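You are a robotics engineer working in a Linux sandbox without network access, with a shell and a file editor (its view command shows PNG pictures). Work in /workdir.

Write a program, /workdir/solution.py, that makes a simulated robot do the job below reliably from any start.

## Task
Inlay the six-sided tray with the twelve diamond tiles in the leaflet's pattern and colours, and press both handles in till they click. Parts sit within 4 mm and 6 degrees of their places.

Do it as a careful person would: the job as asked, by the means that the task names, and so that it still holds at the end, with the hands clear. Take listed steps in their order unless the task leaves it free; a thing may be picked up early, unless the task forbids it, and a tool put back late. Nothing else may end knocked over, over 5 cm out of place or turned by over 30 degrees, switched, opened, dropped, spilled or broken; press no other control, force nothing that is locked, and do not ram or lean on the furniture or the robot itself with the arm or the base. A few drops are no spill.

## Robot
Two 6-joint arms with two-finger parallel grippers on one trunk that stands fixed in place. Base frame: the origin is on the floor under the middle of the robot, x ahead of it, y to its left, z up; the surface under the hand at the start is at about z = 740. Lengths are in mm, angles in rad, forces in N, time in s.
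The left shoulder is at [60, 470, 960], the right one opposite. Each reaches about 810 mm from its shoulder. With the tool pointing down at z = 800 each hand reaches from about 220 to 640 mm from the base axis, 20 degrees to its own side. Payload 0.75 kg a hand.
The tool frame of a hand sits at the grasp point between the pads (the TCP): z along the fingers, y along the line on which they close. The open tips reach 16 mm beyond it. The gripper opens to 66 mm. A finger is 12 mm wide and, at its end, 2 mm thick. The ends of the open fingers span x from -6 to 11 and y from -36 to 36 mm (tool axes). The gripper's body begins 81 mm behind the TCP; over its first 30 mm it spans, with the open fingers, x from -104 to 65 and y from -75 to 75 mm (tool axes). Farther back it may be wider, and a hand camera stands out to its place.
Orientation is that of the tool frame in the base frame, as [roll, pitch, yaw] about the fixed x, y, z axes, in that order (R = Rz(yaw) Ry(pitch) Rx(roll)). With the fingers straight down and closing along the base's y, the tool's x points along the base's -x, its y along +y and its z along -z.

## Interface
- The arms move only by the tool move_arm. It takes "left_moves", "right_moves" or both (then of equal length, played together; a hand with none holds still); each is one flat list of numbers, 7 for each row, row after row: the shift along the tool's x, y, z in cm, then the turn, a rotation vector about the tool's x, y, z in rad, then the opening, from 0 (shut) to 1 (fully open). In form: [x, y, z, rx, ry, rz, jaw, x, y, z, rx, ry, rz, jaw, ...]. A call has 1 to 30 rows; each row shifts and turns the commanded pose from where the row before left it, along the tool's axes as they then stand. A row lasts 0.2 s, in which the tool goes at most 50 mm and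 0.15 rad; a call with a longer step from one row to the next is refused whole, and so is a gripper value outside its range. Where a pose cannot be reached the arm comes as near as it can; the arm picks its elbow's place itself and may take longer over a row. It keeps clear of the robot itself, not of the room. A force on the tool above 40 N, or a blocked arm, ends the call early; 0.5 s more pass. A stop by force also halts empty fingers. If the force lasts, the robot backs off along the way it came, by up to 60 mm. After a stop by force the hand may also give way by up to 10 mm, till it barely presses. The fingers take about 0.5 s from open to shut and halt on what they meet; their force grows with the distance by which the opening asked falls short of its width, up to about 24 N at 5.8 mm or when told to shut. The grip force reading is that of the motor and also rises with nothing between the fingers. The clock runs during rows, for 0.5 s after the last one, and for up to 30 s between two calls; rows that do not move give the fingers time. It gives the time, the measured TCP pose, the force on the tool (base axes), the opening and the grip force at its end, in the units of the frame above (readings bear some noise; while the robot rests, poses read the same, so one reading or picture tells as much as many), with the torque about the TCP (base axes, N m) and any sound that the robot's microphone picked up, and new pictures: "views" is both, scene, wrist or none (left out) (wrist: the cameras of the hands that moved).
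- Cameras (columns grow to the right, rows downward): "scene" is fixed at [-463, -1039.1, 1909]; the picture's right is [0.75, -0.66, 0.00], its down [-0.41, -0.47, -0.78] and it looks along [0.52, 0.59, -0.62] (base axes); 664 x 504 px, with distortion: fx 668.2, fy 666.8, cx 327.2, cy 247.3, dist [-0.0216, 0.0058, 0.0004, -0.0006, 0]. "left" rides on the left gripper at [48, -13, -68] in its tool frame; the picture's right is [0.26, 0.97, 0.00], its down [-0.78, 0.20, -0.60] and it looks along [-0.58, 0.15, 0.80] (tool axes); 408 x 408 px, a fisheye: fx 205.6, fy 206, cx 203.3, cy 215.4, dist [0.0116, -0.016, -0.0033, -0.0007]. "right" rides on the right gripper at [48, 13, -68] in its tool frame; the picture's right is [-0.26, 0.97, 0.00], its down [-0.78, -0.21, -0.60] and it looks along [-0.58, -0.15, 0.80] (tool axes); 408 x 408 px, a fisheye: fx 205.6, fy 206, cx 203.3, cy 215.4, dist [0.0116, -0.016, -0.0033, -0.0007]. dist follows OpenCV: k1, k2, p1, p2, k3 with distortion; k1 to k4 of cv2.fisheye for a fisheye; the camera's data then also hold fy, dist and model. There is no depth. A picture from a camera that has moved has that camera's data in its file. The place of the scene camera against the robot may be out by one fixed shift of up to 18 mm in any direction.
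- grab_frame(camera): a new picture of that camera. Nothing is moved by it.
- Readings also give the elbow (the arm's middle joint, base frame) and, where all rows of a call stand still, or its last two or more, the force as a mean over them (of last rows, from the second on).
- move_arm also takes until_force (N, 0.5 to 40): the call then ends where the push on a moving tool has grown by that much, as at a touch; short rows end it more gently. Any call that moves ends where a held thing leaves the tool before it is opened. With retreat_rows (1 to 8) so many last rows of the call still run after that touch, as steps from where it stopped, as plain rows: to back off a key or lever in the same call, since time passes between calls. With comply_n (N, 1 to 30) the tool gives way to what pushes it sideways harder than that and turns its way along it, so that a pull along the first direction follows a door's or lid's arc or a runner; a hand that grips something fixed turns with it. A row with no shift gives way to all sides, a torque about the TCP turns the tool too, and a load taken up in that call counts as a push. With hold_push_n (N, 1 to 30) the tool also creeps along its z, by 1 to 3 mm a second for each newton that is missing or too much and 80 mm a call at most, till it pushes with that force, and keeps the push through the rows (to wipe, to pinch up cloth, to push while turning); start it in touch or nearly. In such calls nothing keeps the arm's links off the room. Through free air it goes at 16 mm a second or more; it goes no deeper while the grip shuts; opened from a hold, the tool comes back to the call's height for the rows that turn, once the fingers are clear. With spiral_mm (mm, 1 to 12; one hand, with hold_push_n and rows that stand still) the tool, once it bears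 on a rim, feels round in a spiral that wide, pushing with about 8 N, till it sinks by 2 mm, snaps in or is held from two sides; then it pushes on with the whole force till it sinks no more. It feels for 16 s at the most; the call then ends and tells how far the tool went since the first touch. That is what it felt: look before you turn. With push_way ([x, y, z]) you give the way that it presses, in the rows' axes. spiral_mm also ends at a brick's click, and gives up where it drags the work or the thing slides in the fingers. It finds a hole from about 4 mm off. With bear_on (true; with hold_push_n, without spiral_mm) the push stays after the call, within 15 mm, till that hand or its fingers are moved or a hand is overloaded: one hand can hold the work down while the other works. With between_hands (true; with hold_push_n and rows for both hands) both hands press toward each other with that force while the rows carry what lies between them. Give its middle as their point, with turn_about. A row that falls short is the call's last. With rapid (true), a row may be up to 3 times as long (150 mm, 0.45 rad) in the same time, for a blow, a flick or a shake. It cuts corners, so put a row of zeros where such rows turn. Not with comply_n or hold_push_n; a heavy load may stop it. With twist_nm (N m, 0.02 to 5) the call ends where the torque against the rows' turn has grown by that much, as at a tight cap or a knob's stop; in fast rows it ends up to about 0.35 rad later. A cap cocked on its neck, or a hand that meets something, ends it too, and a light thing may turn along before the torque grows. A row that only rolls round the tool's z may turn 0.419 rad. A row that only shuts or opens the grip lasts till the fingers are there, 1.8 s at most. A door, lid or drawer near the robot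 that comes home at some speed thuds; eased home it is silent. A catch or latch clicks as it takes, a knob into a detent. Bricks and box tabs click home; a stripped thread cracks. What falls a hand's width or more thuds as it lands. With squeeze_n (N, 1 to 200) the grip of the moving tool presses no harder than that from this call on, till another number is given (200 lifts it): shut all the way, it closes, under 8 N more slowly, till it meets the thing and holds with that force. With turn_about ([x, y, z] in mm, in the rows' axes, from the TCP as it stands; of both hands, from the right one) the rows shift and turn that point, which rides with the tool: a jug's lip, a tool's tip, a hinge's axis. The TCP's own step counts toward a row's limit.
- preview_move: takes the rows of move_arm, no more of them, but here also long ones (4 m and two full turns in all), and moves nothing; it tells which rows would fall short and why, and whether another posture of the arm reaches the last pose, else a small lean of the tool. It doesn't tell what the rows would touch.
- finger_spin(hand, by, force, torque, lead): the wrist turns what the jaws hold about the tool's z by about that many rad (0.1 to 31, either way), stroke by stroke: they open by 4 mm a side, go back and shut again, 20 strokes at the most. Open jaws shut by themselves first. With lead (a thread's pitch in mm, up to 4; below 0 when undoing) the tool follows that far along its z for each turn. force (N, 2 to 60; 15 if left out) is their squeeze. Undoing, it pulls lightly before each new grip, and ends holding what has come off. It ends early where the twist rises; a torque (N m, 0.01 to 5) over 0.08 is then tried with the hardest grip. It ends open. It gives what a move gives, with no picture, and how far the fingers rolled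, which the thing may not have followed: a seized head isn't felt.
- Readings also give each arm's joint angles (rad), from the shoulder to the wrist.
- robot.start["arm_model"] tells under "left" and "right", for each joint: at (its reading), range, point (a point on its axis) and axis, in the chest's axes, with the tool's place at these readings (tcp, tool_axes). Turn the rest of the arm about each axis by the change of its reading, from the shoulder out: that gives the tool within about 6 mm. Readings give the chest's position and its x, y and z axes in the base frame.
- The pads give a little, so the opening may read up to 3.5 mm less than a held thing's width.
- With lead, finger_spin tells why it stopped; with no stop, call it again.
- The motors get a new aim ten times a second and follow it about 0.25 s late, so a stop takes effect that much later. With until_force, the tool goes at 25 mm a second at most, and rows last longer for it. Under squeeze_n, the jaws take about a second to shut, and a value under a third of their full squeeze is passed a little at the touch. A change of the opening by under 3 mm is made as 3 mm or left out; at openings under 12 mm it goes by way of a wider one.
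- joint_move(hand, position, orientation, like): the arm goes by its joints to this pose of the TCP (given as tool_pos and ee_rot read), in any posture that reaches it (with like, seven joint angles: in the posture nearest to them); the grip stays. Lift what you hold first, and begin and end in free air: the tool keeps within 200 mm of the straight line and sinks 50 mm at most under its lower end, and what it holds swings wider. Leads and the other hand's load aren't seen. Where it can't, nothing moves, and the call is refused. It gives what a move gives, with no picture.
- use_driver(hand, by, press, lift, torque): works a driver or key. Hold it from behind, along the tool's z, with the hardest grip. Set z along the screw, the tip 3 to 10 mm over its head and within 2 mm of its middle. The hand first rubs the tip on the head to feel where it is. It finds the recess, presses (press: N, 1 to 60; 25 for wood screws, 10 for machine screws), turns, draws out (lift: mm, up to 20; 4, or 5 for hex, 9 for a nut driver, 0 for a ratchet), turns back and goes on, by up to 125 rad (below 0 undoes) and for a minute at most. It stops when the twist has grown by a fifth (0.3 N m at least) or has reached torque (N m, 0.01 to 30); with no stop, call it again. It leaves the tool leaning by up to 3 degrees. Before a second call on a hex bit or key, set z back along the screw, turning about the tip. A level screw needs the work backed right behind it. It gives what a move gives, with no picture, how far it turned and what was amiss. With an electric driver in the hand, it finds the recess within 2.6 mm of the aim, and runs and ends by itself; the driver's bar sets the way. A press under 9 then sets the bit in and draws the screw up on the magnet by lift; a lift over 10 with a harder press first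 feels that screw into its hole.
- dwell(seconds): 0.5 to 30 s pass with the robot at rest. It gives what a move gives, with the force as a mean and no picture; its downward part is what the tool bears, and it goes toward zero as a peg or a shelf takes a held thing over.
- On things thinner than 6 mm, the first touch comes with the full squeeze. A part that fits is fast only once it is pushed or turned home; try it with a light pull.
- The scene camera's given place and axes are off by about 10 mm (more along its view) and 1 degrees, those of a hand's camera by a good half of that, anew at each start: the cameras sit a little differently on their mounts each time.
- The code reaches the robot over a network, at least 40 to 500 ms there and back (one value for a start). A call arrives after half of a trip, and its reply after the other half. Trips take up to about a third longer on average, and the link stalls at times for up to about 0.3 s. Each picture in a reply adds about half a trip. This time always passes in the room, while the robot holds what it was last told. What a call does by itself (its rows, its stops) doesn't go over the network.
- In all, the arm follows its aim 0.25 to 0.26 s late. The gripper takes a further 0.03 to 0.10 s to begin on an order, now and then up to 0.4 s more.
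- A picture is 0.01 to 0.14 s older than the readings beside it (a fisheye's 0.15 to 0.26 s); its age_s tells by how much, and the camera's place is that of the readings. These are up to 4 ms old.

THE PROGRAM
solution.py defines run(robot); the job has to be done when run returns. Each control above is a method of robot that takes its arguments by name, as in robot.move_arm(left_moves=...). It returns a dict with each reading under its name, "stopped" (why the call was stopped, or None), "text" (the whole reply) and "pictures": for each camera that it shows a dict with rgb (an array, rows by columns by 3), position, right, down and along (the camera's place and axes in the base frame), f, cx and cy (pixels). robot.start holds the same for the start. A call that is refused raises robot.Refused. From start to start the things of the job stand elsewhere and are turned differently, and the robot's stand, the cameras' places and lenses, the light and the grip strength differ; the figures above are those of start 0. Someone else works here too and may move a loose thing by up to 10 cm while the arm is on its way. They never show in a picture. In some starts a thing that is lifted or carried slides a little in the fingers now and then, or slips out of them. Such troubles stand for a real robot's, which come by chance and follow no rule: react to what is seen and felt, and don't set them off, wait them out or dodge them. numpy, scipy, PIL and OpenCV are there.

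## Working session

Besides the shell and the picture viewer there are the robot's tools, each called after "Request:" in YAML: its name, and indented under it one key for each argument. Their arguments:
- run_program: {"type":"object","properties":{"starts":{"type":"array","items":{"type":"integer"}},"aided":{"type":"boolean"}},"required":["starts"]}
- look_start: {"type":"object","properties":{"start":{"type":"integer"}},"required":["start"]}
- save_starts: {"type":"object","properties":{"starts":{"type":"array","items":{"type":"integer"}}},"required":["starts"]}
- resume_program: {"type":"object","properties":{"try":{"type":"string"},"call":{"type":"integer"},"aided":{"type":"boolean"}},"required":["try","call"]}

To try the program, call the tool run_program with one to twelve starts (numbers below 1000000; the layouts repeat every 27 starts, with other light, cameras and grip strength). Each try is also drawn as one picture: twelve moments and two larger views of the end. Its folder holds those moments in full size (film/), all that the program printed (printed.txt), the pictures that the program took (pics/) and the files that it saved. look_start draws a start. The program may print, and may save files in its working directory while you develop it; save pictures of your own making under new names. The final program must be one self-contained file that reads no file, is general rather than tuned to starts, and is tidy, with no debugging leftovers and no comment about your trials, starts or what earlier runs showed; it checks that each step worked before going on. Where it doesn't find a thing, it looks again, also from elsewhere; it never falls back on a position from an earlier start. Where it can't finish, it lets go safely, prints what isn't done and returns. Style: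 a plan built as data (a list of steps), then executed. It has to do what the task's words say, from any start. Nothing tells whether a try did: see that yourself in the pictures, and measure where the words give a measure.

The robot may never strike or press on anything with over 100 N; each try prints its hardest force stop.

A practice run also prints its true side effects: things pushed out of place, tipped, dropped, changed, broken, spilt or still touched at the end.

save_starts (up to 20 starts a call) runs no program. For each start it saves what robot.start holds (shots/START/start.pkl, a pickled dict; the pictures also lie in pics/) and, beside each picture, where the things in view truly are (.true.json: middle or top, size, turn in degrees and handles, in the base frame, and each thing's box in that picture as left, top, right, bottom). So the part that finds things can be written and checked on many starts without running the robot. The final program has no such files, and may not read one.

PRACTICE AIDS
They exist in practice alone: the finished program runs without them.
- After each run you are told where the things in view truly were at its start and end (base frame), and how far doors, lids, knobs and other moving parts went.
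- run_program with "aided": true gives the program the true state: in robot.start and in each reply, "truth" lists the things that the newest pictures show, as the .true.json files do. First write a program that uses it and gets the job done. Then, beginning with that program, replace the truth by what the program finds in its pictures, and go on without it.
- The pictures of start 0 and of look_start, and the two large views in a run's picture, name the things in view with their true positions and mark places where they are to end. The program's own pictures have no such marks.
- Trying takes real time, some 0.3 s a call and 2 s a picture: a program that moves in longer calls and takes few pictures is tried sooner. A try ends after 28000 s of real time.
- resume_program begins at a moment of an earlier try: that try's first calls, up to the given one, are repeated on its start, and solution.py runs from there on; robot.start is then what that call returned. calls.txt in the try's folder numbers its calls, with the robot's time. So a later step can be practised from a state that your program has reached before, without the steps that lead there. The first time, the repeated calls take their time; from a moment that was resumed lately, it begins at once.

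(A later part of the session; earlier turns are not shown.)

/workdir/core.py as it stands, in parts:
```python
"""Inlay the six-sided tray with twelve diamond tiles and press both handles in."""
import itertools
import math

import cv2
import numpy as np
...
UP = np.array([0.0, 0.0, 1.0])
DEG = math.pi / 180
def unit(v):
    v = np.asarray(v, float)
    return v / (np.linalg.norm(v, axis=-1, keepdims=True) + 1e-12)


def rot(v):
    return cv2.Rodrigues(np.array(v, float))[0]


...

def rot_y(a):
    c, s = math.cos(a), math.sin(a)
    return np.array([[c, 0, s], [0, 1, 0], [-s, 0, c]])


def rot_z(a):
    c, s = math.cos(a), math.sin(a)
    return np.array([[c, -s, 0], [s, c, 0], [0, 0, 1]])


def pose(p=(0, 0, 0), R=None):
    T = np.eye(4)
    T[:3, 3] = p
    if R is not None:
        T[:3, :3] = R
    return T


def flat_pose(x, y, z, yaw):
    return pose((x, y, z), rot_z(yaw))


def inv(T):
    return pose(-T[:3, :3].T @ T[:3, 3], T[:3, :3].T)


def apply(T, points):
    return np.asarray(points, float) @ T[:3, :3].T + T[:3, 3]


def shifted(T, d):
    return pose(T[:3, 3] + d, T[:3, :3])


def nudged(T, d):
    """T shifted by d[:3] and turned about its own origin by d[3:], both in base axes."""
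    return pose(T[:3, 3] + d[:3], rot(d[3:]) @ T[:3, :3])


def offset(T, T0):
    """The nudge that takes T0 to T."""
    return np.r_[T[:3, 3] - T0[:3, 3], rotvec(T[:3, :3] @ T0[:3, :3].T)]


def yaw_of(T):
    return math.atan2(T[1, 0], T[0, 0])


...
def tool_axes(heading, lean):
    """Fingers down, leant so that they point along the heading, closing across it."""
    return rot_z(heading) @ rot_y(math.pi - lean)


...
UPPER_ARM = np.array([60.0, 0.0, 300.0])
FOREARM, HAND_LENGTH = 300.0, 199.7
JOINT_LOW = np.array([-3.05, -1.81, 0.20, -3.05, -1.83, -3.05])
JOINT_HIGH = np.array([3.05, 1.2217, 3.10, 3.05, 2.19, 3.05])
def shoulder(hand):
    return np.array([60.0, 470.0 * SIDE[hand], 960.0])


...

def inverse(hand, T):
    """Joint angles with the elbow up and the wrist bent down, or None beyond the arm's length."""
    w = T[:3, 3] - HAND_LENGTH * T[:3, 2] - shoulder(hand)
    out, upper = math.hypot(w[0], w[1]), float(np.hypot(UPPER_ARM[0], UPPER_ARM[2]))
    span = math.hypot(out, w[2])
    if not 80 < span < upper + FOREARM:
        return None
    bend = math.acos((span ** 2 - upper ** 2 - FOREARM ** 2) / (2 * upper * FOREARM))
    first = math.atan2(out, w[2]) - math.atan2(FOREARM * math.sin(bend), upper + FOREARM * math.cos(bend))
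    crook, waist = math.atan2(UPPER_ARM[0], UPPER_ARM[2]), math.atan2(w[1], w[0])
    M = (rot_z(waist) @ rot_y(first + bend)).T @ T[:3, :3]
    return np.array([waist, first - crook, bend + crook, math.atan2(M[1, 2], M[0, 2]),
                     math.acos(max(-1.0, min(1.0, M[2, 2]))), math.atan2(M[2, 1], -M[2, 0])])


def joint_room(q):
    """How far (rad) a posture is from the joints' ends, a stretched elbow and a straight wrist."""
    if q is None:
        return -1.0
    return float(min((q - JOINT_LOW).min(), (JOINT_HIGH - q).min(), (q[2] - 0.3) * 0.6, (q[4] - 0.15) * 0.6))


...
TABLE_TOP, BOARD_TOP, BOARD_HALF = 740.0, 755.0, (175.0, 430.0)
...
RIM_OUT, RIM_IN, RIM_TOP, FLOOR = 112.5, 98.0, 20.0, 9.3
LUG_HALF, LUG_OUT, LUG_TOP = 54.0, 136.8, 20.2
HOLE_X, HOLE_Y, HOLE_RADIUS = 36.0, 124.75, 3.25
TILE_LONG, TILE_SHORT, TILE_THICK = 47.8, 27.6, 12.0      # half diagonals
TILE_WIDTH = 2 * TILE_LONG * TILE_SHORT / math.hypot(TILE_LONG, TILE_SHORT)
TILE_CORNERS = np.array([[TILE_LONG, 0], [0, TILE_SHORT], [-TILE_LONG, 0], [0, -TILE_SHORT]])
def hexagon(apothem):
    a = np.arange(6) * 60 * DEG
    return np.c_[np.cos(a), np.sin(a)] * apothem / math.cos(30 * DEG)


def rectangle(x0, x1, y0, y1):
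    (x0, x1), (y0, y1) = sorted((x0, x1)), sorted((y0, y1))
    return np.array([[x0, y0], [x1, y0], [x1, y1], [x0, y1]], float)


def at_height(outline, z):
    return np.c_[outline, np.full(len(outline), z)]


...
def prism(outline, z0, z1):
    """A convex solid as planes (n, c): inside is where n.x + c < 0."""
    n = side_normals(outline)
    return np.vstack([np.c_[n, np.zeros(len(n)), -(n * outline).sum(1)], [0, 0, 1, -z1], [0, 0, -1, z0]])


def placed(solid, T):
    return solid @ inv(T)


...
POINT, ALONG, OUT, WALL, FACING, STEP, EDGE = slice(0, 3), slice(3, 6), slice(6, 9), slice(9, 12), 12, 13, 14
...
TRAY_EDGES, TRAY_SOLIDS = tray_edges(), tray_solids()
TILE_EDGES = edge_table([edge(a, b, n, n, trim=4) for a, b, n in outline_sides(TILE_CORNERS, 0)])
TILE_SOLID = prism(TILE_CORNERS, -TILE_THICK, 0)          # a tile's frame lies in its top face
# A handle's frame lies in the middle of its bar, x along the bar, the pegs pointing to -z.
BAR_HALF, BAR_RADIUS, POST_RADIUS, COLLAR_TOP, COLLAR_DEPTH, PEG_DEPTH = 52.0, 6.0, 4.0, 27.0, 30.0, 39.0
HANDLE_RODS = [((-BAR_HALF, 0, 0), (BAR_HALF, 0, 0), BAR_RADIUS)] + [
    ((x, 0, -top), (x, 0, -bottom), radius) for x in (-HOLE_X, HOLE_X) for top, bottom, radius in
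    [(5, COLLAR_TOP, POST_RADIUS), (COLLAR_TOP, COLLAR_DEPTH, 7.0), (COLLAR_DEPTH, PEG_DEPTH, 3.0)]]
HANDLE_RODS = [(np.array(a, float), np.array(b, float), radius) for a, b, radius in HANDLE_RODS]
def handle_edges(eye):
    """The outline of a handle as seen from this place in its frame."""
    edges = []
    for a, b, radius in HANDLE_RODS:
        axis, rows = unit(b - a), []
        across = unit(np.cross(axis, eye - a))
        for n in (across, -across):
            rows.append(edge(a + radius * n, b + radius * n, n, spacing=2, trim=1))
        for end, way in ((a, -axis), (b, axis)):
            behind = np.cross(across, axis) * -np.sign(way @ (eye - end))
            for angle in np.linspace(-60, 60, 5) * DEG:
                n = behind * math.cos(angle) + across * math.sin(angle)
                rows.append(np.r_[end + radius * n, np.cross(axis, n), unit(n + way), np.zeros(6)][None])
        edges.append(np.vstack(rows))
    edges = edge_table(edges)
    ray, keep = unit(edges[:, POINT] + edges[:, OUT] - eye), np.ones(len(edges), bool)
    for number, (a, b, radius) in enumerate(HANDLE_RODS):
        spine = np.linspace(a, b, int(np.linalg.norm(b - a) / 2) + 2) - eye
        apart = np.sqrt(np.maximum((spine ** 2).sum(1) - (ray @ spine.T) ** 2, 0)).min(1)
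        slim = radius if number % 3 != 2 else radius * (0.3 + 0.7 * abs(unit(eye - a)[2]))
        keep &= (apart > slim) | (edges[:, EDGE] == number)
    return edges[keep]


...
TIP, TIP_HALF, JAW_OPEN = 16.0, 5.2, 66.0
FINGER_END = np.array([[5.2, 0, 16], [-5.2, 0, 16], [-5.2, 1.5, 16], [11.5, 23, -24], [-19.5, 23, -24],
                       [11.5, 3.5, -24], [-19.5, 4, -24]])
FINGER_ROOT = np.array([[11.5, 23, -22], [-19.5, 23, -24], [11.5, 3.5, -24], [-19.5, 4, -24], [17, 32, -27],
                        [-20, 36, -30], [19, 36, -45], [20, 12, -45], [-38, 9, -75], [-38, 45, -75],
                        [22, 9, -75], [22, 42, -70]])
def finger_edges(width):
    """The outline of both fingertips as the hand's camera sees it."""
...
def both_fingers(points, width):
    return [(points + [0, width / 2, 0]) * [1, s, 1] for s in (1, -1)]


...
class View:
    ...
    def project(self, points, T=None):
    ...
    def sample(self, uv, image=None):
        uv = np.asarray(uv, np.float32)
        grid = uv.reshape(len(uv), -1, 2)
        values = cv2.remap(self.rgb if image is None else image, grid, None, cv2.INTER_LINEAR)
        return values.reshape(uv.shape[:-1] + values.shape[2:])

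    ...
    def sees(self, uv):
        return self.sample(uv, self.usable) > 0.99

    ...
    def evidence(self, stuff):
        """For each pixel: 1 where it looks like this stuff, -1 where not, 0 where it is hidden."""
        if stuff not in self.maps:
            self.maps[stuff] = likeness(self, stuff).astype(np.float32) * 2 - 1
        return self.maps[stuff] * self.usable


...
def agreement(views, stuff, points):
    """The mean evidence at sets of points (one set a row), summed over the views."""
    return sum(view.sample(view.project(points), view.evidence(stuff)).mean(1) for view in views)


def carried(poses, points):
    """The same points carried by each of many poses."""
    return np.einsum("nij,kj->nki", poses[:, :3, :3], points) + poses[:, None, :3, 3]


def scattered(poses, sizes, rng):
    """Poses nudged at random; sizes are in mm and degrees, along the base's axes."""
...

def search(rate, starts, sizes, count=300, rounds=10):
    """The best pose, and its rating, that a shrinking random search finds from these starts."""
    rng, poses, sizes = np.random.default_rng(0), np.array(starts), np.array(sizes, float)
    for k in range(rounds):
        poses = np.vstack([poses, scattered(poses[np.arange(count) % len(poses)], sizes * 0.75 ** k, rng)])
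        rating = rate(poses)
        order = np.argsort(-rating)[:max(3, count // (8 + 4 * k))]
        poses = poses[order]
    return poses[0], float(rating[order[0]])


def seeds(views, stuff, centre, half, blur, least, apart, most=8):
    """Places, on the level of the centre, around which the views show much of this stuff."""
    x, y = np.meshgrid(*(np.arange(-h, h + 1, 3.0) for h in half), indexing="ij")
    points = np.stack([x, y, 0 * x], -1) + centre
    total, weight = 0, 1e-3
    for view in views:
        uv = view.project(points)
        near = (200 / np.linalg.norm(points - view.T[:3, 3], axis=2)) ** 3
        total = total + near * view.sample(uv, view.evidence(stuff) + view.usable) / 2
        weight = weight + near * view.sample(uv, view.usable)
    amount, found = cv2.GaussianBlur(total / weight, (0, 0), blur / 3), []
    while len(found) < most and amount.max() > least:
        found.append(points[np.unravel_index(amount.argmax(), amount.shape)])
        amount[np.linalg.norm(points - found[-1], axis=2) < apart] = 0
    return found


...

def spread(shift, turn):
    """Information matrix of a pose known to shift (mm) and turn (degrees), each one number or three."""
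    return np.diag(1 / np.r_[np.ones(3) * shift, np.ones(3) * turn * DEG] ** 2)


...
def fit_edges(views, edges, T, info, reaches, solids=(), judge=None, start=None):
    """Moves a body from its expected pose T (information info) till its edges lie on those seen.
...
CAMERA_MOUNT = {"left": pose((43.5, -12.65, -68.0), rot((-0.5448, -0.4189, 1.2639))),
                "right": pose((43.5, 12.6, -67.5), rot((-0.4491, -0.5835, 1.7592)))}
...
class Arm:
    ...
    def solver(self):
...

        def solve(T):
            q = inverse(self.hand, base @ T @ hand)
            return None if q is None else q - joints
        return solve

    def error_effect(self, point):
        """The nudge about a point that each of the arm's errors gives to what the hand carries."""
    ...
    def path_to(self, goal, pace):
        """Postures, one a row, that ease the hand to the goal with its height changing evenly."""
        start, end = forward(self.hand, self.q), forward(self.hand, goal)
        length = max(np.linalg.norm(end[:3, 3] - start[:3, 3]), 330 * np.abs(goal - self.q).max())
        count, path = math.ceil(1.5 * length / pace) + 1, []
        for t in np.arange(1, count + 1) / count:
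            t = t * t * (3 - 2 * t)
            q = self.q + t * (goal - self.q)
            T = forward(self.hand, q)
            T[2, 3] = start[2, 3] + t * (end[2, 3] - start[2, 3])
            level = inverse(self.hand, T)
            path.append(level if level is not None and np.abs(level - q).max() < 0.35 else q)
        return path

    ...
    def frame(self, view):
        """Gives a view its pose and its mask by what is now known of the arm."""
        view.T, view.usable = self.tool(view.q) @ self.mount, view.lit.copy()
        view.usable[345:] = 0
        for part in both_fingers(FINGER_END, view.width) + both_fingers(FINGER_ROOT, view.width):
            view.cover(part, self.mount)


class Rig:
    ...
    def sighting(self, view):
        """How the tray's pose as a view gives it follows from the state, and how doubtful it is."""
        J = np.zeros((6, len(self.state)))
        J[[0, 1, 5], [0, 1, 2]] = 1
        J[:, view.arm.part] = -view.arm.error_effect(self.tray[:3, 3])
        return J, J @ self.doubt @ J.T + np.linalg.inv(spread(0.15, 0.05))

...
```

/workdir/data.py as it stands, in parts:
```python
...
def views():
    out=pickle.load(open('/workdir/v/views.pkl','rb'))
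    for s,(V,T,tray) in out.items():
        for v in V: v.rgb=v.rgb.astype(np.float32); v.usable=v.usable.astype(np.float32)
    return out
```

View /workdir/v/m.png

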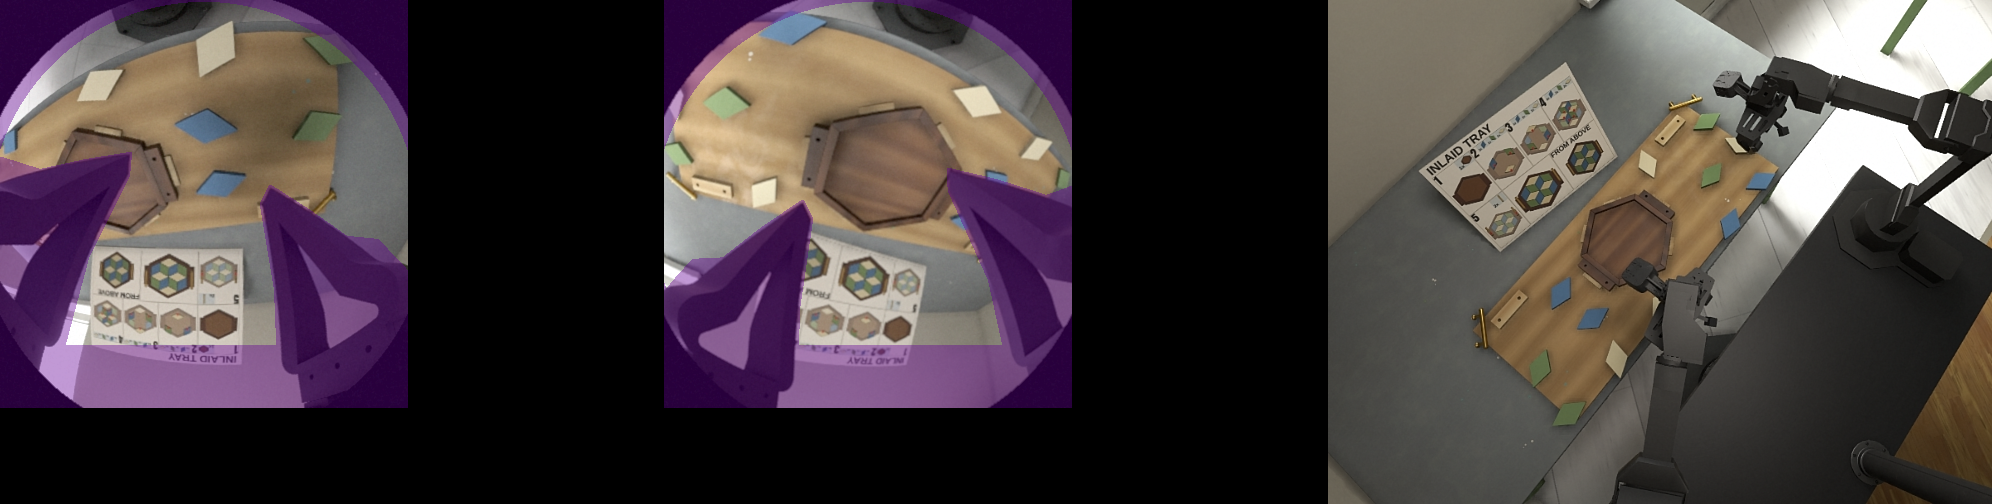

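```bash
cd /workdir && python - <<'E'
import re
def sub(f,a,b):
    s=open(f).read(); assert s.count(a)==1,(f,a,s.count(a)); open(f,'w').write(s.replace(a,b))
s=open('src/b_kin.py').read()
s=s[:s.index('def inverse')]+'''def inverse(hand, T):
    """Joint angles for one pose or many, elbow up and wrist bent down; nan beyond the arm's length."""
    w = T[..., :3, 3] - HAND_LENGTH * T[..., :3, 2] - shoulder(hand)
    upper, crook = np.linalg.norm(UPPER_ARM), math.atan2(UPPER_ARM[0], UPPER_ARM[2])
    fold = ((w ** 2).sum(-1) - upper ** 2 - FOREARM ** 2) / (2 * upper * FOREARM)
    bend, waist = np.arccos(np.where(np.abs(fold) < 1, fold, np.nan)), np.arctan2(w[..., 1], w[..., 0])
    first = (np.arctan2(np.hypot(w[..., 0], w[..., 1]), w[..., 2])
             - np.arctan2(FOREARM * np.sin(bend), upper + FOREARM * np.cos(bend)))
    cw, sw, cp, sp = np.cos(waist), np.sin(waist), np.cos(first + bend), np.sin(first + bend)
    forearm = np.stack([cw * cp, sw * cp, -sp, -sw, cw, 0 * cw, cw * sp, sw * sp, cp], -1)
    M = forearm.reshape(w.shape + (3,)) @ T[..., :3, :3]
    return np.stack([waist, first - crook, bend + crook, np.arctan2(M[..., 1, 2], M[..., 0, 2]),
                     np.arccos(np.clip(M[..., 2, 2], -1, 1)), np.arctan2(M[..., 2, 1], -M[..., 2, 0])], -1)


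def joint_room(q):
    """How far (rad) postures are from the joints' ends, a stretched elbow and a straight wrist."""
    ends = np.minimum(q - JOINT_LOW, JOINT_HIGH - q).min(-1)
    return np.nan_to_num(np.min([ends, (q[..., 2] - 0.35) * 0.35, (q[..., 4] - 0.15) * 0.6], 0), nan=-1.0)

'''
open('src/b_kin.py','w').write(s)
sub('src/a_geom.py','import itertools\nimport math\n','import itertools\nimport math\nfrom collections import namedtuple\n')
sub('src/a_geom.py','def rot_y(a):','''def rot_x(a):
    c, s = math.cos(a), math.sin(a)
    return np.array([[1, 0, 0], [0, c, -s], [0, s, c]])


def rot_y(a):''')
sub('src/a_geom.py','def nudged(T, d):','''def raised(T, height):
    return shifted(T, height * UP)


def nudged(T, d):''')
sub('src/a_geom.py','def yaw_of(T):','''def apart(T, T0):
    """The distance (mm) and the angle (degrees) between two poses."""
    d = offset(T, T0)
    return np.linalg.norm(d[:3]), np.linalg.norm(d[3:]) / DEG


def twins(T):
    """A tile or a handle is the same after half a turn: both poses that this one stands for."""
    return np.array([T, T @ np.diag([-1.0, -1, 1, 1])])


def twin_near(T, T0):
    return max(twins(T), key=lambda twin: twin[:3, 0] @ T0[:3, 0])


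def carried(poses, points):
    """The same points carried by each of many poses."""
    return points @ poses[:, :3, :3].transpose(0, 2, 1) + poses[:, None, :3, 3]


def yaw_of(T):''')
sub('src/d_vision.py','''def carried(poses, points):
    """The same points carried by each of many poses."""
    return np.einsum("nij,kj->nki", poses[:, :3, :3], points) + poses[:, None, :3, 3]


''','')
sub('src/d_vision.py','rounds=10):','rounds=10, settle=None):')
sub('src/d_vision.py','        rating = rate(poses)\n','        poses = settle(poses) if settle else poses\n        rating = rate(poses)\n')
sub('src/d_vision.py','''def spread(shift, turn):
    """Information matrix of a pose known to shift (mm) and turn (degrees), each one number or three."""
    return np.diag(1 / np.r_[np.ones(3) * shift, np.ones(3) * turn * DEG] ** 2)''','''def spread(shift, turn, T=np.eye(4)):
    """Information matrix of a pose known to shift (mm) and turn (degrees) along the axes of T."""
    axes = np.kron(np.eye(2), T[:3, :3])
    return axes @ np.diag(1 / np.r_[np.ones(3) * shift, np.ones(3) * turn * DEG] ** 2) @ axes.T''')
sub('src/d_vision.py','least, apart, most=8)','least, spacing, most=8)')
sub('src/d_vision.py','axis=2) < apart] = 0','axis=2) < spacing] = 0')
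sub('src/d_vision.py','''        grid = uv.reshape(len(uv), -1, 2)
        values = cv2.remap(self.rgb if image is None else image, grid, None, cv2.INTER_LINEAR)
''','''        grid = uv.reshape(len(uv), -1, 2)
        values = cv2.remap(self.rgb if image is None else image, grid, None, cv2.INTER_LINEAR)
''')
sub('src/c_shapes.py','''        apart = np.sqrt(''','''        gap = np.sqrt(''')
sub('src/c_shapes.py','''(apart > slim)''','''(gap > slim)''')
sub('src/e_arm.py','''
        def solve(T):
            q = inverse(self.hand, base @ T @ hand)
            return None if q is None else q - joints
        return solve
''','''        return lambda T: inverse(self.hand, base @ T @ hand) - joints
''')
sub('src/e_arm.py','level if level is not None and np.abs','level if np.abs')
E
cat >> src/c_shapes.py <<'E'


def hull_points(corners, count):
    """Points along the lines between all the corners of a convex part."""
    a, b = np.triu_indices(len(corners), 1)
    return np.unique(np.linspace(corners[a], corners[b], count).reshape(-1, 3).round(1), axis=0)


def box_points(xs, ys, zs, count=7):
    points = np.array(list(itertools.product(*(np.linspace(*ends, count) for ends in (xs, ys, zs)))))
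    return points[((points == points.min(0)) | (points == points.max(0))).sum(1) > 0]


FINGER_POINTS = hull_points(FINGER_END, 13)
TIP_POINTS = FINGER_POINTS[FINGER_POINTS[:, 2] > TIP - 10]
SHANK_POINTS = np.vstack([FINGER_POINTS[FINGER_POINTS[:, 2] <= TIP - 10][::2], hull_points(FINGER_ROOT, 3)])
BODY_POINTS = np.vstack([box_points((-108, 61), (-75, 75), (-111, -81)), box_points((25, 62), (-35, 35), (-85, -55), 3),
                         box_points((-50, 50), (-50, 50), (-240, -111), 4)])


def hand_parts(width):
    """The hand's points part by part, each with the room it needs beside and below it."""
    return [(np.vstack(both_fingers(TIP_POINTS, width)), 2, -0.6),
            (np.vstack(both_fingers(SHANK_POINTS, width)), 3, 2.0), (BODY_POINTS, 10, 5.0)]


# A slot of the pattern is named by its bearing from the tray's middle: the outer ones lie
# in the tray's corners, the inner ones make a star between them.
OUTER_RADIUS, INNER_RADIUS, TILE_LEVEL = 84.5, 48.8, FLOOR + TILE_THICK
SLOTS = (60, -60, 180, 0, 120, -120, 30, -30, 90, -90, 150, -150)          # in the leaflet's order
COLOURS, LIES = ("blue", "green", "cream"), (30, 90, 150)


def is_outer(slot):
    return slot % 60 == 0


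def lie_of(slot):
    """The direction of the slot's long diagonal; the tiles that lie one way share a colour."""
    return (slot + 90 * is_outer(slot)) % 180


def slot_pose(slot, outward=0.0):
    radius = (OUTER_RADIUS if is_outer(slot) else INNER_RADIUS) + outward
    return flat_pose(radius * math.cos(slot * DEG), radius * math.sin(slot * DEG), TILE_LEVEL, lie_of(slot) * DEG)


def lug_pose(side):
    """The place of a handle that is pressed home."""
    return pose((0, side * HOLE_Y, LUG_TOP + COLLAR_DEPTH))


# The leaflet's frame lies on the table under its middle, x away from the reader.
LEAFLET_HALF, LEAFLET_FOOT, LEAFLET_RIDGE, LEAFLET_TOP = 210.0, 96.5, 38.3, 265.0
DRAWINGS = [(69.7, -126.2, 0.37, 0.38), (77.7, 25.1, 0.39, 0.47)]      # middle and scales, up the sheet and across


def leaflet_faces(T):
    return [apply(T, [(foot, -LEAFLET_HALF, 0), (foot, LEAFLET_HALF, 0), (LEAFLET_RIDGE, LEAFLET_HALF, LEAFLET_TOP),
                      (LEAFLET_RIDGE, -LEAFLET_HALF, LEAFLET_TOP)]) for foot in (-LEAFLET_FOOT, LEAFLET_FOOT)]


def drawn(points):
    """Where the leaflet's two drawings of the finished tray show these points of it."""
    slope = unit([LEAFLET_FOOT + LEAFLET_RIDGE, 0, LEAFLET_TOP])
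    return np.vstack([np.outer(up + up_scale * points[:, 0], slope) + np.outer(across + scale * points[:, 1], [0, 1, 0])
                      for up, across, up_scale, scale in DRAWINGS]) - [LEAFLET_FOOT, 0, 0]


def fixture_faces(board, tray):
    """The upper faces of the board with its cleats and handle blocks, and of the tray."""
    on_board = [at_height(rectangle(-BOARD_HALF[0], BOARD_HALF[0], -BOARD_HALF[1], BOARD_HALF[1]), 0)]
    on_tray, outer, inner = [at_height(hexagon(RIM_OUT), FLOOR)], hexagon(RIM_OUT), hexagon(RIM_IN)
    for k in range(6):
        foot = LUG_OUT if k % 3 == 1 else RIM_OUT
        on_tray += [at_height(np.array([inner[k - 1], outer[k - 1], outer[k], inner[k]]), RIM_TOP),
                    at_height(rectangle(foot, foot + 13, -36, 36), 12) @ rot_z((30 + 60 * k) * DEG).T]
    for s in (1, -1):
        on_tray.append(at_height(rectangle(-LUG_HALF, LUG_HALF, s * RIM_OUT, s * LUG_OUT), LUG_TOP))
        on_board.append(at_height(rectangle(121, 149, s * 280, s * 380), 12))
    return [apply(board, face) for face in on_board] + [apply(tray, face) for face in on_tray]


class Relief:
    """The height of whatever stands on the table, millimetre by millimetre."""
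    CORNER, SIZE = np.array([100, -850]), np.array([1100, 1700])

    def __init__(self, faces):
        self.layers = {0: np.full(self.SIZE, TABLE_TOP, np.float32)}
        for face in faces:
            outline = face[:, :2] - self.CORNER
            low, high = (np.clip(ends, 0, self.SIZE - 1).astype(int) for ends in (outline.min(0), outline.max(0) + 2))
            if (high > low).all():
                mask = np.zeros(high - low, np.uint8)
                cv2.fillConvexPoly(mask, np.round((outline - low)[:, ::-1]).astype(np.int32), 1)
                a, b, c = np.linalg.lstsq(np.c_[outline - low, np.ones(len(face))], face[:, 2], rcond=None)[0]
                rows, cols = np.indices(mask.shape)
                patch = self.layers[0][low[0]:high[0], low[1]:high[1]]
                np.maximum(patch, mask * np.minimum(a * rows + b * cols + c, face[:, 2].max()), out=patch)

    def height(self, points, room=0):
        """The greatest height within this distance of each point."""
        if room not in self.layers:
            self.layers[room] = cv2.dilate(self.layers[0], np.ones((2 * room + 1, 2 * room + 1), np.uint8))
        cells = np.clip(np.round(points[..., :2] - self.CORNER).astype(int), 0, self.SIZE - 1)
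        return self.layers[room][cells[..., 0], cells[..., 1]]

    def clearance(self, poses, parts):
        """For each pose, how far the parts that it carries could sink before one lacks its room."""
        gaps = []
        for points, beside, below in parts:
            points = carried(poses, points)
            gaps.append((points[..., 2] - self.height(points, beside)).min(1) - below)
        return np.min(gaps, 0)

    def rested(self, poses, points, radii=0.0):
        """The poses let down, or lifted, till the points that they carry just touch."""
        points, poses = carried(poses, points), poses.copy()
        poses[:, 2, 3] -= (points[..., 2] - radii - self.height(points)).min(1)
        return poses
E
cat > src/f_find.py <<'E'

# ---------------------------------------------------------------- finding things


def fit_mount(arm, views):
    """Finds where the camera sits on the hand from the dark outline of the open fingers."""
    nominal, edges = CAMERA_MOUNT[arm.hand], finger_edges(views[0].width)
    for view in views:
        view.T, view.usable = nominal, view.lit
    light = cv2.GaussianBlur(np.log(np.mean([view.rgb.mean(2) for view in views], 0) + 10), (0, 0), 1.5)
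    shifts = np.array(list(itertools.product(np.arange(-18, 18.1, 1.5), repeat=3)))
    outside, inside = (view.sample(view.project(edges[::3, POINT] + way * edges[::3, OUT] + shifts[:, None]), light)
                       for way in (2.0, -1.0))
    best = shifts[np.argsort(-np.minimum(outside - inside, 0.9).sum(1))[:4]]
    fit = max((fit_edges(views, edges, np.eye(4), spread(8, 0.7), (5, 3, 2, 2), start=pose(shift)) for shift in best),
              key=lambda f: f.met)
    arm.mount = inv(fit.T) @ nominal
    for view in views:
        arm.frame(view)
    return fit


def grid_in(outline, step):
    """Points spread over a convex outline."""
    low, high = outline.min(0), outline.max(0)
    points = np.array(list(itertools.product(*(np.arange(a + (b - a) % step / 2, b, step) for a, b in zip(low, high)))))
    return points[(at_height(points, 0.5) @ prism(outline, 0, 1)[:, :3].T + prism(outline, 0, 1)[:, 3]).max(1) < 0]


def ring_of(outline, count):
    return np.vstack([np.linspace(a, b, count, endpoint=False) for a, b in zip(outline, np.roll(outline, -1, 0))])


def best_views(views, place, count):
    """The views that show the surroundings of a place best."""
    around = place + at_height(grid_in(hexagon(50), 20), 0)
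    merit = [view.sees(view.project(around)).mean() ** 2 / np.linalg.norm(view.T[:3, 3] - place) for view in views]
    return [views[k] for k in np.argsort(merit)[::-1][:count] if merit[k] > 0]


TRAY_RIM = at_height(np.vstack([ring_of(hexagon(106), 8)]
                               + [grid_in(rectangle(-50, 50, s * 117, s * 133), 12) for s in (1, -1)]), RIM_TOP)
TRAY_IN = np.vstack([TRAY_RIM, at_height(ring_of(hexagon(60), 3), RIM_TOP)])
TRAY_OUT = at_height(np.array([p for p in ring_of(hexagon(124), 9) if abs(p[1]) < 120]
                              + [(x, s * 147) for x in range(-50, 51, 12) for s in (1, -1)]), RIM_TOP / 2)


def spot_tray(view, centre, half):
    """The tray's rough pose by its dark wood, and how well it matches (0 to 1)."""
    def rate(poses):
        return (agreement([view], "walnut", carried(poses, TRAY_IN))
                - agreement([view], "walnut", carried(poses, TRAY_OUT))) / 2
    places = seeds([view], "walnut", centre + RIM_TOP * UP, half, 55, 0.15, 120, 3) + [centre + RIM_TOP * UP]
    return search(rate, [pose(p - RIM_TOP * UP) for p in places], (25, 25, 3, 1, 1, 5), 400, 12)


def fit_tray(rig, view, solids, starts=None):
    """Fits the tray in a view, from as many starts as the doubt about it calls for."""
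    tray, doubt = rig.tray, rig.sighting(view)[1]
    wide = math.sqrt(doubt[0, 0] + doubt[1, 1])
    pixels = 3 * wide * view.focal[0] / np.linalg.norm(view.T[:3, 3] - tray[:3, 3])
    reaches = [r for r in (10, 6) if r < 1.6 * pixels] + [4, 2.5, 2]
    starts = starts or [tray] + [shifted(tray, wide * rot_z(k * 60 * DEG)[0]) for k in range(6) if wide > 4]

    def hiding(T):
        return [placed(solid, T) for solid in TRAY_SOLIDS] + [placed(solid, T @ inv(tray)) for solid in solids]
    return max((fit_edges([view], TRAY_EDGES, tray, np.linalg.inv(doubt), reaches, hiding, start=start)
                for start in starts), key=lambda fit: fit.met)


def read_leaflet(views, board):
    """The leaflet's pose, the colour that it gives the tiles of each lie, and how well that matches."""
    spots = at_height(np.vstack([ring_of(TILE_CORNERS * 0.6, 1), [[0, 0]]]), 0)
    points = [drawn(np.vstack([apply(slot_pose(slot), spots) for slot in SLOTS if lie_of(slot) == lie])) for lie in LIES]
    schemes = list(itertools.permutations(COLOURS))

    def rate_schemes(poses):
        shown = {colour: [agreement(views, colour, carried(poses, p)) for p in points] for colour in ("blue", "green")}
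        return np.array([sum(3 * shown[colour][scheme.index(colour)] - sum(shown[colour]) for colour in shown)
                         for scheme in schemes]) / (8 * len(views))
    starts = np.array([flat_pose(board[0, 3] + x, board[1, 3] + y, TABLE_TOP, yaw * DEG)
                       for x in range(240, 420, 9) for y in range(-240, 241, 6) for yaw in range(-21, 22, 7)])
    starts = starts[np.argsort(-rate_schemes(starts).max(0))[:30]]
    T, rating = search(lambda poses: rate_schemes(poses).max(0), starts, (5, 4, 1, 0, 0, 4), 300, 8)
    return T, dict(zip(LIES, schemes[rate_schemes(T[None]).argmax()])), rating


Grip = namedtuple("Grip", "T width opening cost")        # the hand's pose in the thing's frame


def grip_pose(R, point, way, depth):
    """The hand with axes R whose fingertips' foremost corner lies this deep along way, beyond the point."""
    tips = point + way * (depth - TIP_HALF * abs(R[:, 0] @ way))
    return pose(tips - TIP * R[:, 2], R)


class Thing:
    """A loose part. One that lies in the tray keeps its pose in the tray's frame."""

    def __init__(self, rig, stuff, T):
        self.rig, self.stuff, self.home, self.in_tray = rig, stuff, None, False
        self.T = T

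    @property
    def T(self):
        return self.rig.tray @ self.kept if self.in_tray else self.kept

    @T.setter
    def T(self, T):
        local = inv(self.rig.tray) @ T
        self.in_tray = np.linalg.norm(local[:2, 3]) < LUG_OUT
        self.kept = local if self.in_tray else T

    @property
    def place(self):
        return self.T[:3, 3]

    def rests(self, relief):
        return lambda poses: relief.rested(poses, self.POINTS, self.RADII)


class Tile(Thing):
    POINTS, RADII = at_height(np.vstack([ring_of(TILE_CORNERS, 14), grid_in(TILE_CORNERS, 8)]), -TILE_THICK), 0.0
    INSIDE = at_height(np.vstack([ring_of(TILE_CORNERS * 0.85, 6), ring_of(TILE_CORNERS * 0.45, 2)]), 0)
    OUTSIDE = at_height(ring_of(TILE_CORNERS * 1.22, 8), -3)
    LYING, SURE = raised(np.eye(4), TILE_THICK), 0.8
    GRIPS = [Grip(grip_pose(tool_axes(heading * DEG, lean * DEG), along * rot_z(heading * DEG)[:, 0], -UP, 5.5 + abs(lean) / 30),
                  TILE_WIDTH, opening, 0.3 * (lean / 30) ** 2 + 0.1 * (lean < 0) + abs(along) / 20 + (60 - opening) / 20)
             for heading in (30, -30, 150, 210) for lean in range(-20, 36, 5) for along in (0, 8, -8) for opening in (60, 54)]

    def __str__(self):
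        return f"{self.stuff} tile"

    def parts(self):
        return [apply(self.T, np.vstack([at_height(TILE_CORNERS, z) for z in (0, -TILE_THICK)]))]

    def faces(self):
        return np.split(self.parts()[0], 2)

    def solids(self):
        return [placed(TILE_SOLID, self.T)]

    def match(self, views, poses):
        return (agreement(views, self.stuff, carried(poses, self.INSIDE))
                - agreement(views, self.stuff, carried(poses, self.OUTSIDE))) / (2 * len(views))

    def judge(self, view, edges, inner, outer):
        """Takes a step for the tile's edge if what lies inside it is like the face farther in."""
        face = view.project(edges[:, POINT] - 5 * edges[:, OUT])[:, None]
        gap = np.log(view.sample(inner) + 12) - np.log(view.sample(face) + 12)
        light = gap.mean(2)
        unlike = (light / 0.3) ** 2 + ((gap - light[..., None]) ** 2).sum(2) / 0.14 ** 2
        return np.exp(-0.5 * unlike * view.sees(face)) * (0.75 + 0.25 * view.sample(inner, view.evidence(self.stuff)))

    def fit(self, view, T, info, reaches=(6, 4, 2.5, 2), solids=()):
        return fit_edges([view], TILE_EDGES, T, info, reaches, solids, self.judge)

    def guesses(self, views, place, relief):
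        """Poses near a place that suit the colours in the views: lying flat first, then leaning."""
        def rate(poses):
            return self.match(views, poses)
        flat = [pose(place, rot_z(yaw * DEG)) for yaw in range(0, 180, 15)]
        yield search(rate, flat, (9, 9, 0, 0, 0, 10), 200, 8, self.rests(relief))[0]
        for way in range(0, 360, 60):
            tilt = rot(25 * DEG * rot_z(way * DEG)[0])
            leaning = [pose(place, tilt @ T[:3, :3]) for T in flat]
            yield search(rate, leaning, (8, 8, 0, 6, 6, 10), 200, 8, self.rests(relief))[0]


def handle_grips():
    grips = []
    for turn, lean, back in itertools.product(range(-130, 131, 10), range(-20, 41, 10), (0, math.pi)):
        R = rot_x(turn * DEG) @ tool_axes(back, lean * DEG)
        for depth in (3.0, 5.0, 9.0):
            shallow = max(0.0, 6 - depth + TIP_HALF * math.sin(abs(lean) * DEG))
            if shallow < 4:
                grips.append(Grip(grip_pose(R, np.zeros(3), rot_x(turn * DEG) @ -UP, depth), 2 * BAR_RADIUS,
                                  20 if depth < 4 else 24, 0.3 * (lean / 30) ** 2 + 0.1 * shallow))
    for turn, side, x, back in itertools.product(range(60, 171, 10), (1, -1), (HOLE_X, -HOLE_X), (1, -1)):
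        R = rot_x(side * turn * DEG) @ tool_axes(back * math.pi / 2, 0)
        if turn <= 120:
            T = grip_pose(R, np.array([x, 0, -16.5 - (90 - turn) / 12]), rot_x(side * math.pi / 2) @ -UP, 5.0)
            grips.append(Grip(T, 2 * POST_RADIUS, 22, 0.6 + 0.3 * ((turn - 90) / 30) ** 2))
        else:
            grips.append(Grip(grip_pose(R, np.array([x, 0, -28.5]), R[:, 2], 5.0), 2 * COLLAR_RADIUS, 26, 2.0))
    return grips


class Handle(Thing):
    POINTS, RADII = np.hsplit(np.vstack([np.linspace([*a, r], [*b, r], int(np.linalg.norm(b - a) / 4) + 2)
                                         for a, b, r in HANDLE_RODS]), [3])
    RADII = RADII[:, 0]
    SPINES = [(np.c_[np.linspace(-49, 49, 13), np.zeros((13, 2))], 0, BAR_RADIUS, 0.22),
              (np.array([(x, 0, -z) for x in (-HOLE_X, HOLE_X) for z in (11, 17, 23)]), 2, POST_RADIUS, 0.16),
              (np.array([(x, 0, -28.5) for x in (-HOLE_X, HOLE_X)]), 2, COLLAR_RADIUS, 0.07)]
    BEYOND = np.array([(s * (BAR_HALF + d), 0, 0) for s in (1, -1) for d in (3.5, 5)])
    LYING, SURE = pose((0, 0, BAR_RADIUS + 0.3), rot_x(91.5 * DEG)), 0.55
    GRIPS = handle_grips()

    def __str__(self):
        return "handle"

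    def parts(self):
        ring = [rot_z(k * 60 * DEG)[0] for k in range(6)]
        return [apply(self.T, [end + r * np.roll(n, 0 if a[0] == b[0] else 1) for end in (a, b) for n in ring])
                for a, b, r in HANDLE_RODS]

    def faces(self):
        return [at_height(hexagon(r * 0.95), r) + p for p, r in zip(apply(self.T, self.POINTS), self.RADII)]

    def solids(self):
        return [placed(prism(rectangle(-BAR_HALF, BAR_HALF, -BAR_RADIUS, BAR_RADIUS), -BAR_RADIUS, BAR_RADIUS), self.T)] + [
            placed(prism(hexagon(COLLAR_RADIUS) + [x, 0], -COLLAR_DEPTH, 0), self.T) for x in (-HOLE_X, HOLE_X)]

    def match(self, views, poses):
        """How well each pose puts brass on the handle's rods and none beside them."""
        total = -0.1 * agreement(views, "brass", carried(poses, self.BEYOND))
        for view, (spine, axis, radius, weight) in itertools.product(views, self.SPINES):
            middle = carried(poses, spine)
            across = unit(np.cross(poses[:, None, :3, axis], middle - view.T[:3, 3]))
            for sign, reach in ((1, radius - 1.8), (-1, radius + 2.5)):
                total += sign * weight * agreement([view], "brass", np.hstack([middle + reach * across, middle - reach * across]))
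        return total / len(views)

    @staticmethod
    def judge(view, edges, inner, outer):
        brass = view.evidence("brass")
        is_peg = ((edges[:, EDGE] > 0) & (edges[:, EDGE] % 3 == 0))[:, None]
        return np.where(is_peg, 0.8, 0.6 + 0.4 * view.sample(inner, brass)) * (0.6 - 0.4 * view.sample(outer, brass))

    def fit(self, view, T, info, reaches=(6, 4, 2.5, 2), solids=()):
        return fit_edges([view], handle_edges, T, info, reaches, solids, self.judge)

    def guesses(self, views, place, relief):
        """The poses near a place that suit the colours in the views best, standing, leaning or lying."""
        def rate(poses):
            return self.match(views, poses)
        found = [search(rate, [pose(place, rot_z(yaw * DEG) @ rot_x(roll * DEG)) for yaw in range(first, first + 180, 12)],
                        (16, 16, 0, 2, 2, 8), 300, 7, self.rests(relief)) for roll in (0, 60, 90, 125) for first in (-45, 135)]
        found = [search(rate, [T], (3, 3, 4, 6, 6, 3), 200, 9) for T, _ in sorted(found, key=lambda f: -f[1])[:3]]
        return [T for T, rating in sorted(found, key=lambda f: -f[1]) if rating > max(f[1] for f in found) - 0.04]
E
python - <<'E'
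def sub(f,a,b):
    s=open(f).read(); assert s.count(a)==1,(f,a,s.count(a)); open(f,'w').write(s.replace(a,b))
f='/workdir/src/c_shapes.py'
sub(f,'BAR_HALF, BAR_RADIUS, POST_RADIUS, COLLAR_TOP, COLLAR_DEPTH, PEG_DEPTH = 52.0, 6.0, 4.0, 27.0, 30.0, 39.0','BAR_HALF, BAR_RADIUS, POST_RADIUS, COLLAR_RADIUS = 52.0, 6.0, 4.0, 7.0\nCOLLAR_TOP, COLLAR_DEPTH, PEG_DEPTH = 27.0, 30.0, 39.0')
sub(f,'COLLAR_DEPTH, 7.0)','COLLAR_DEPTH, COLLAR_RADIUS)')
E
./build.sh && python -c "
from core import *
print(len(Tile.GRIPS),len(Handle.GRIPS),[len(p[0]) for p in hand_parts(30)])"
```

```text
288 960 [120, 334, 300]
```

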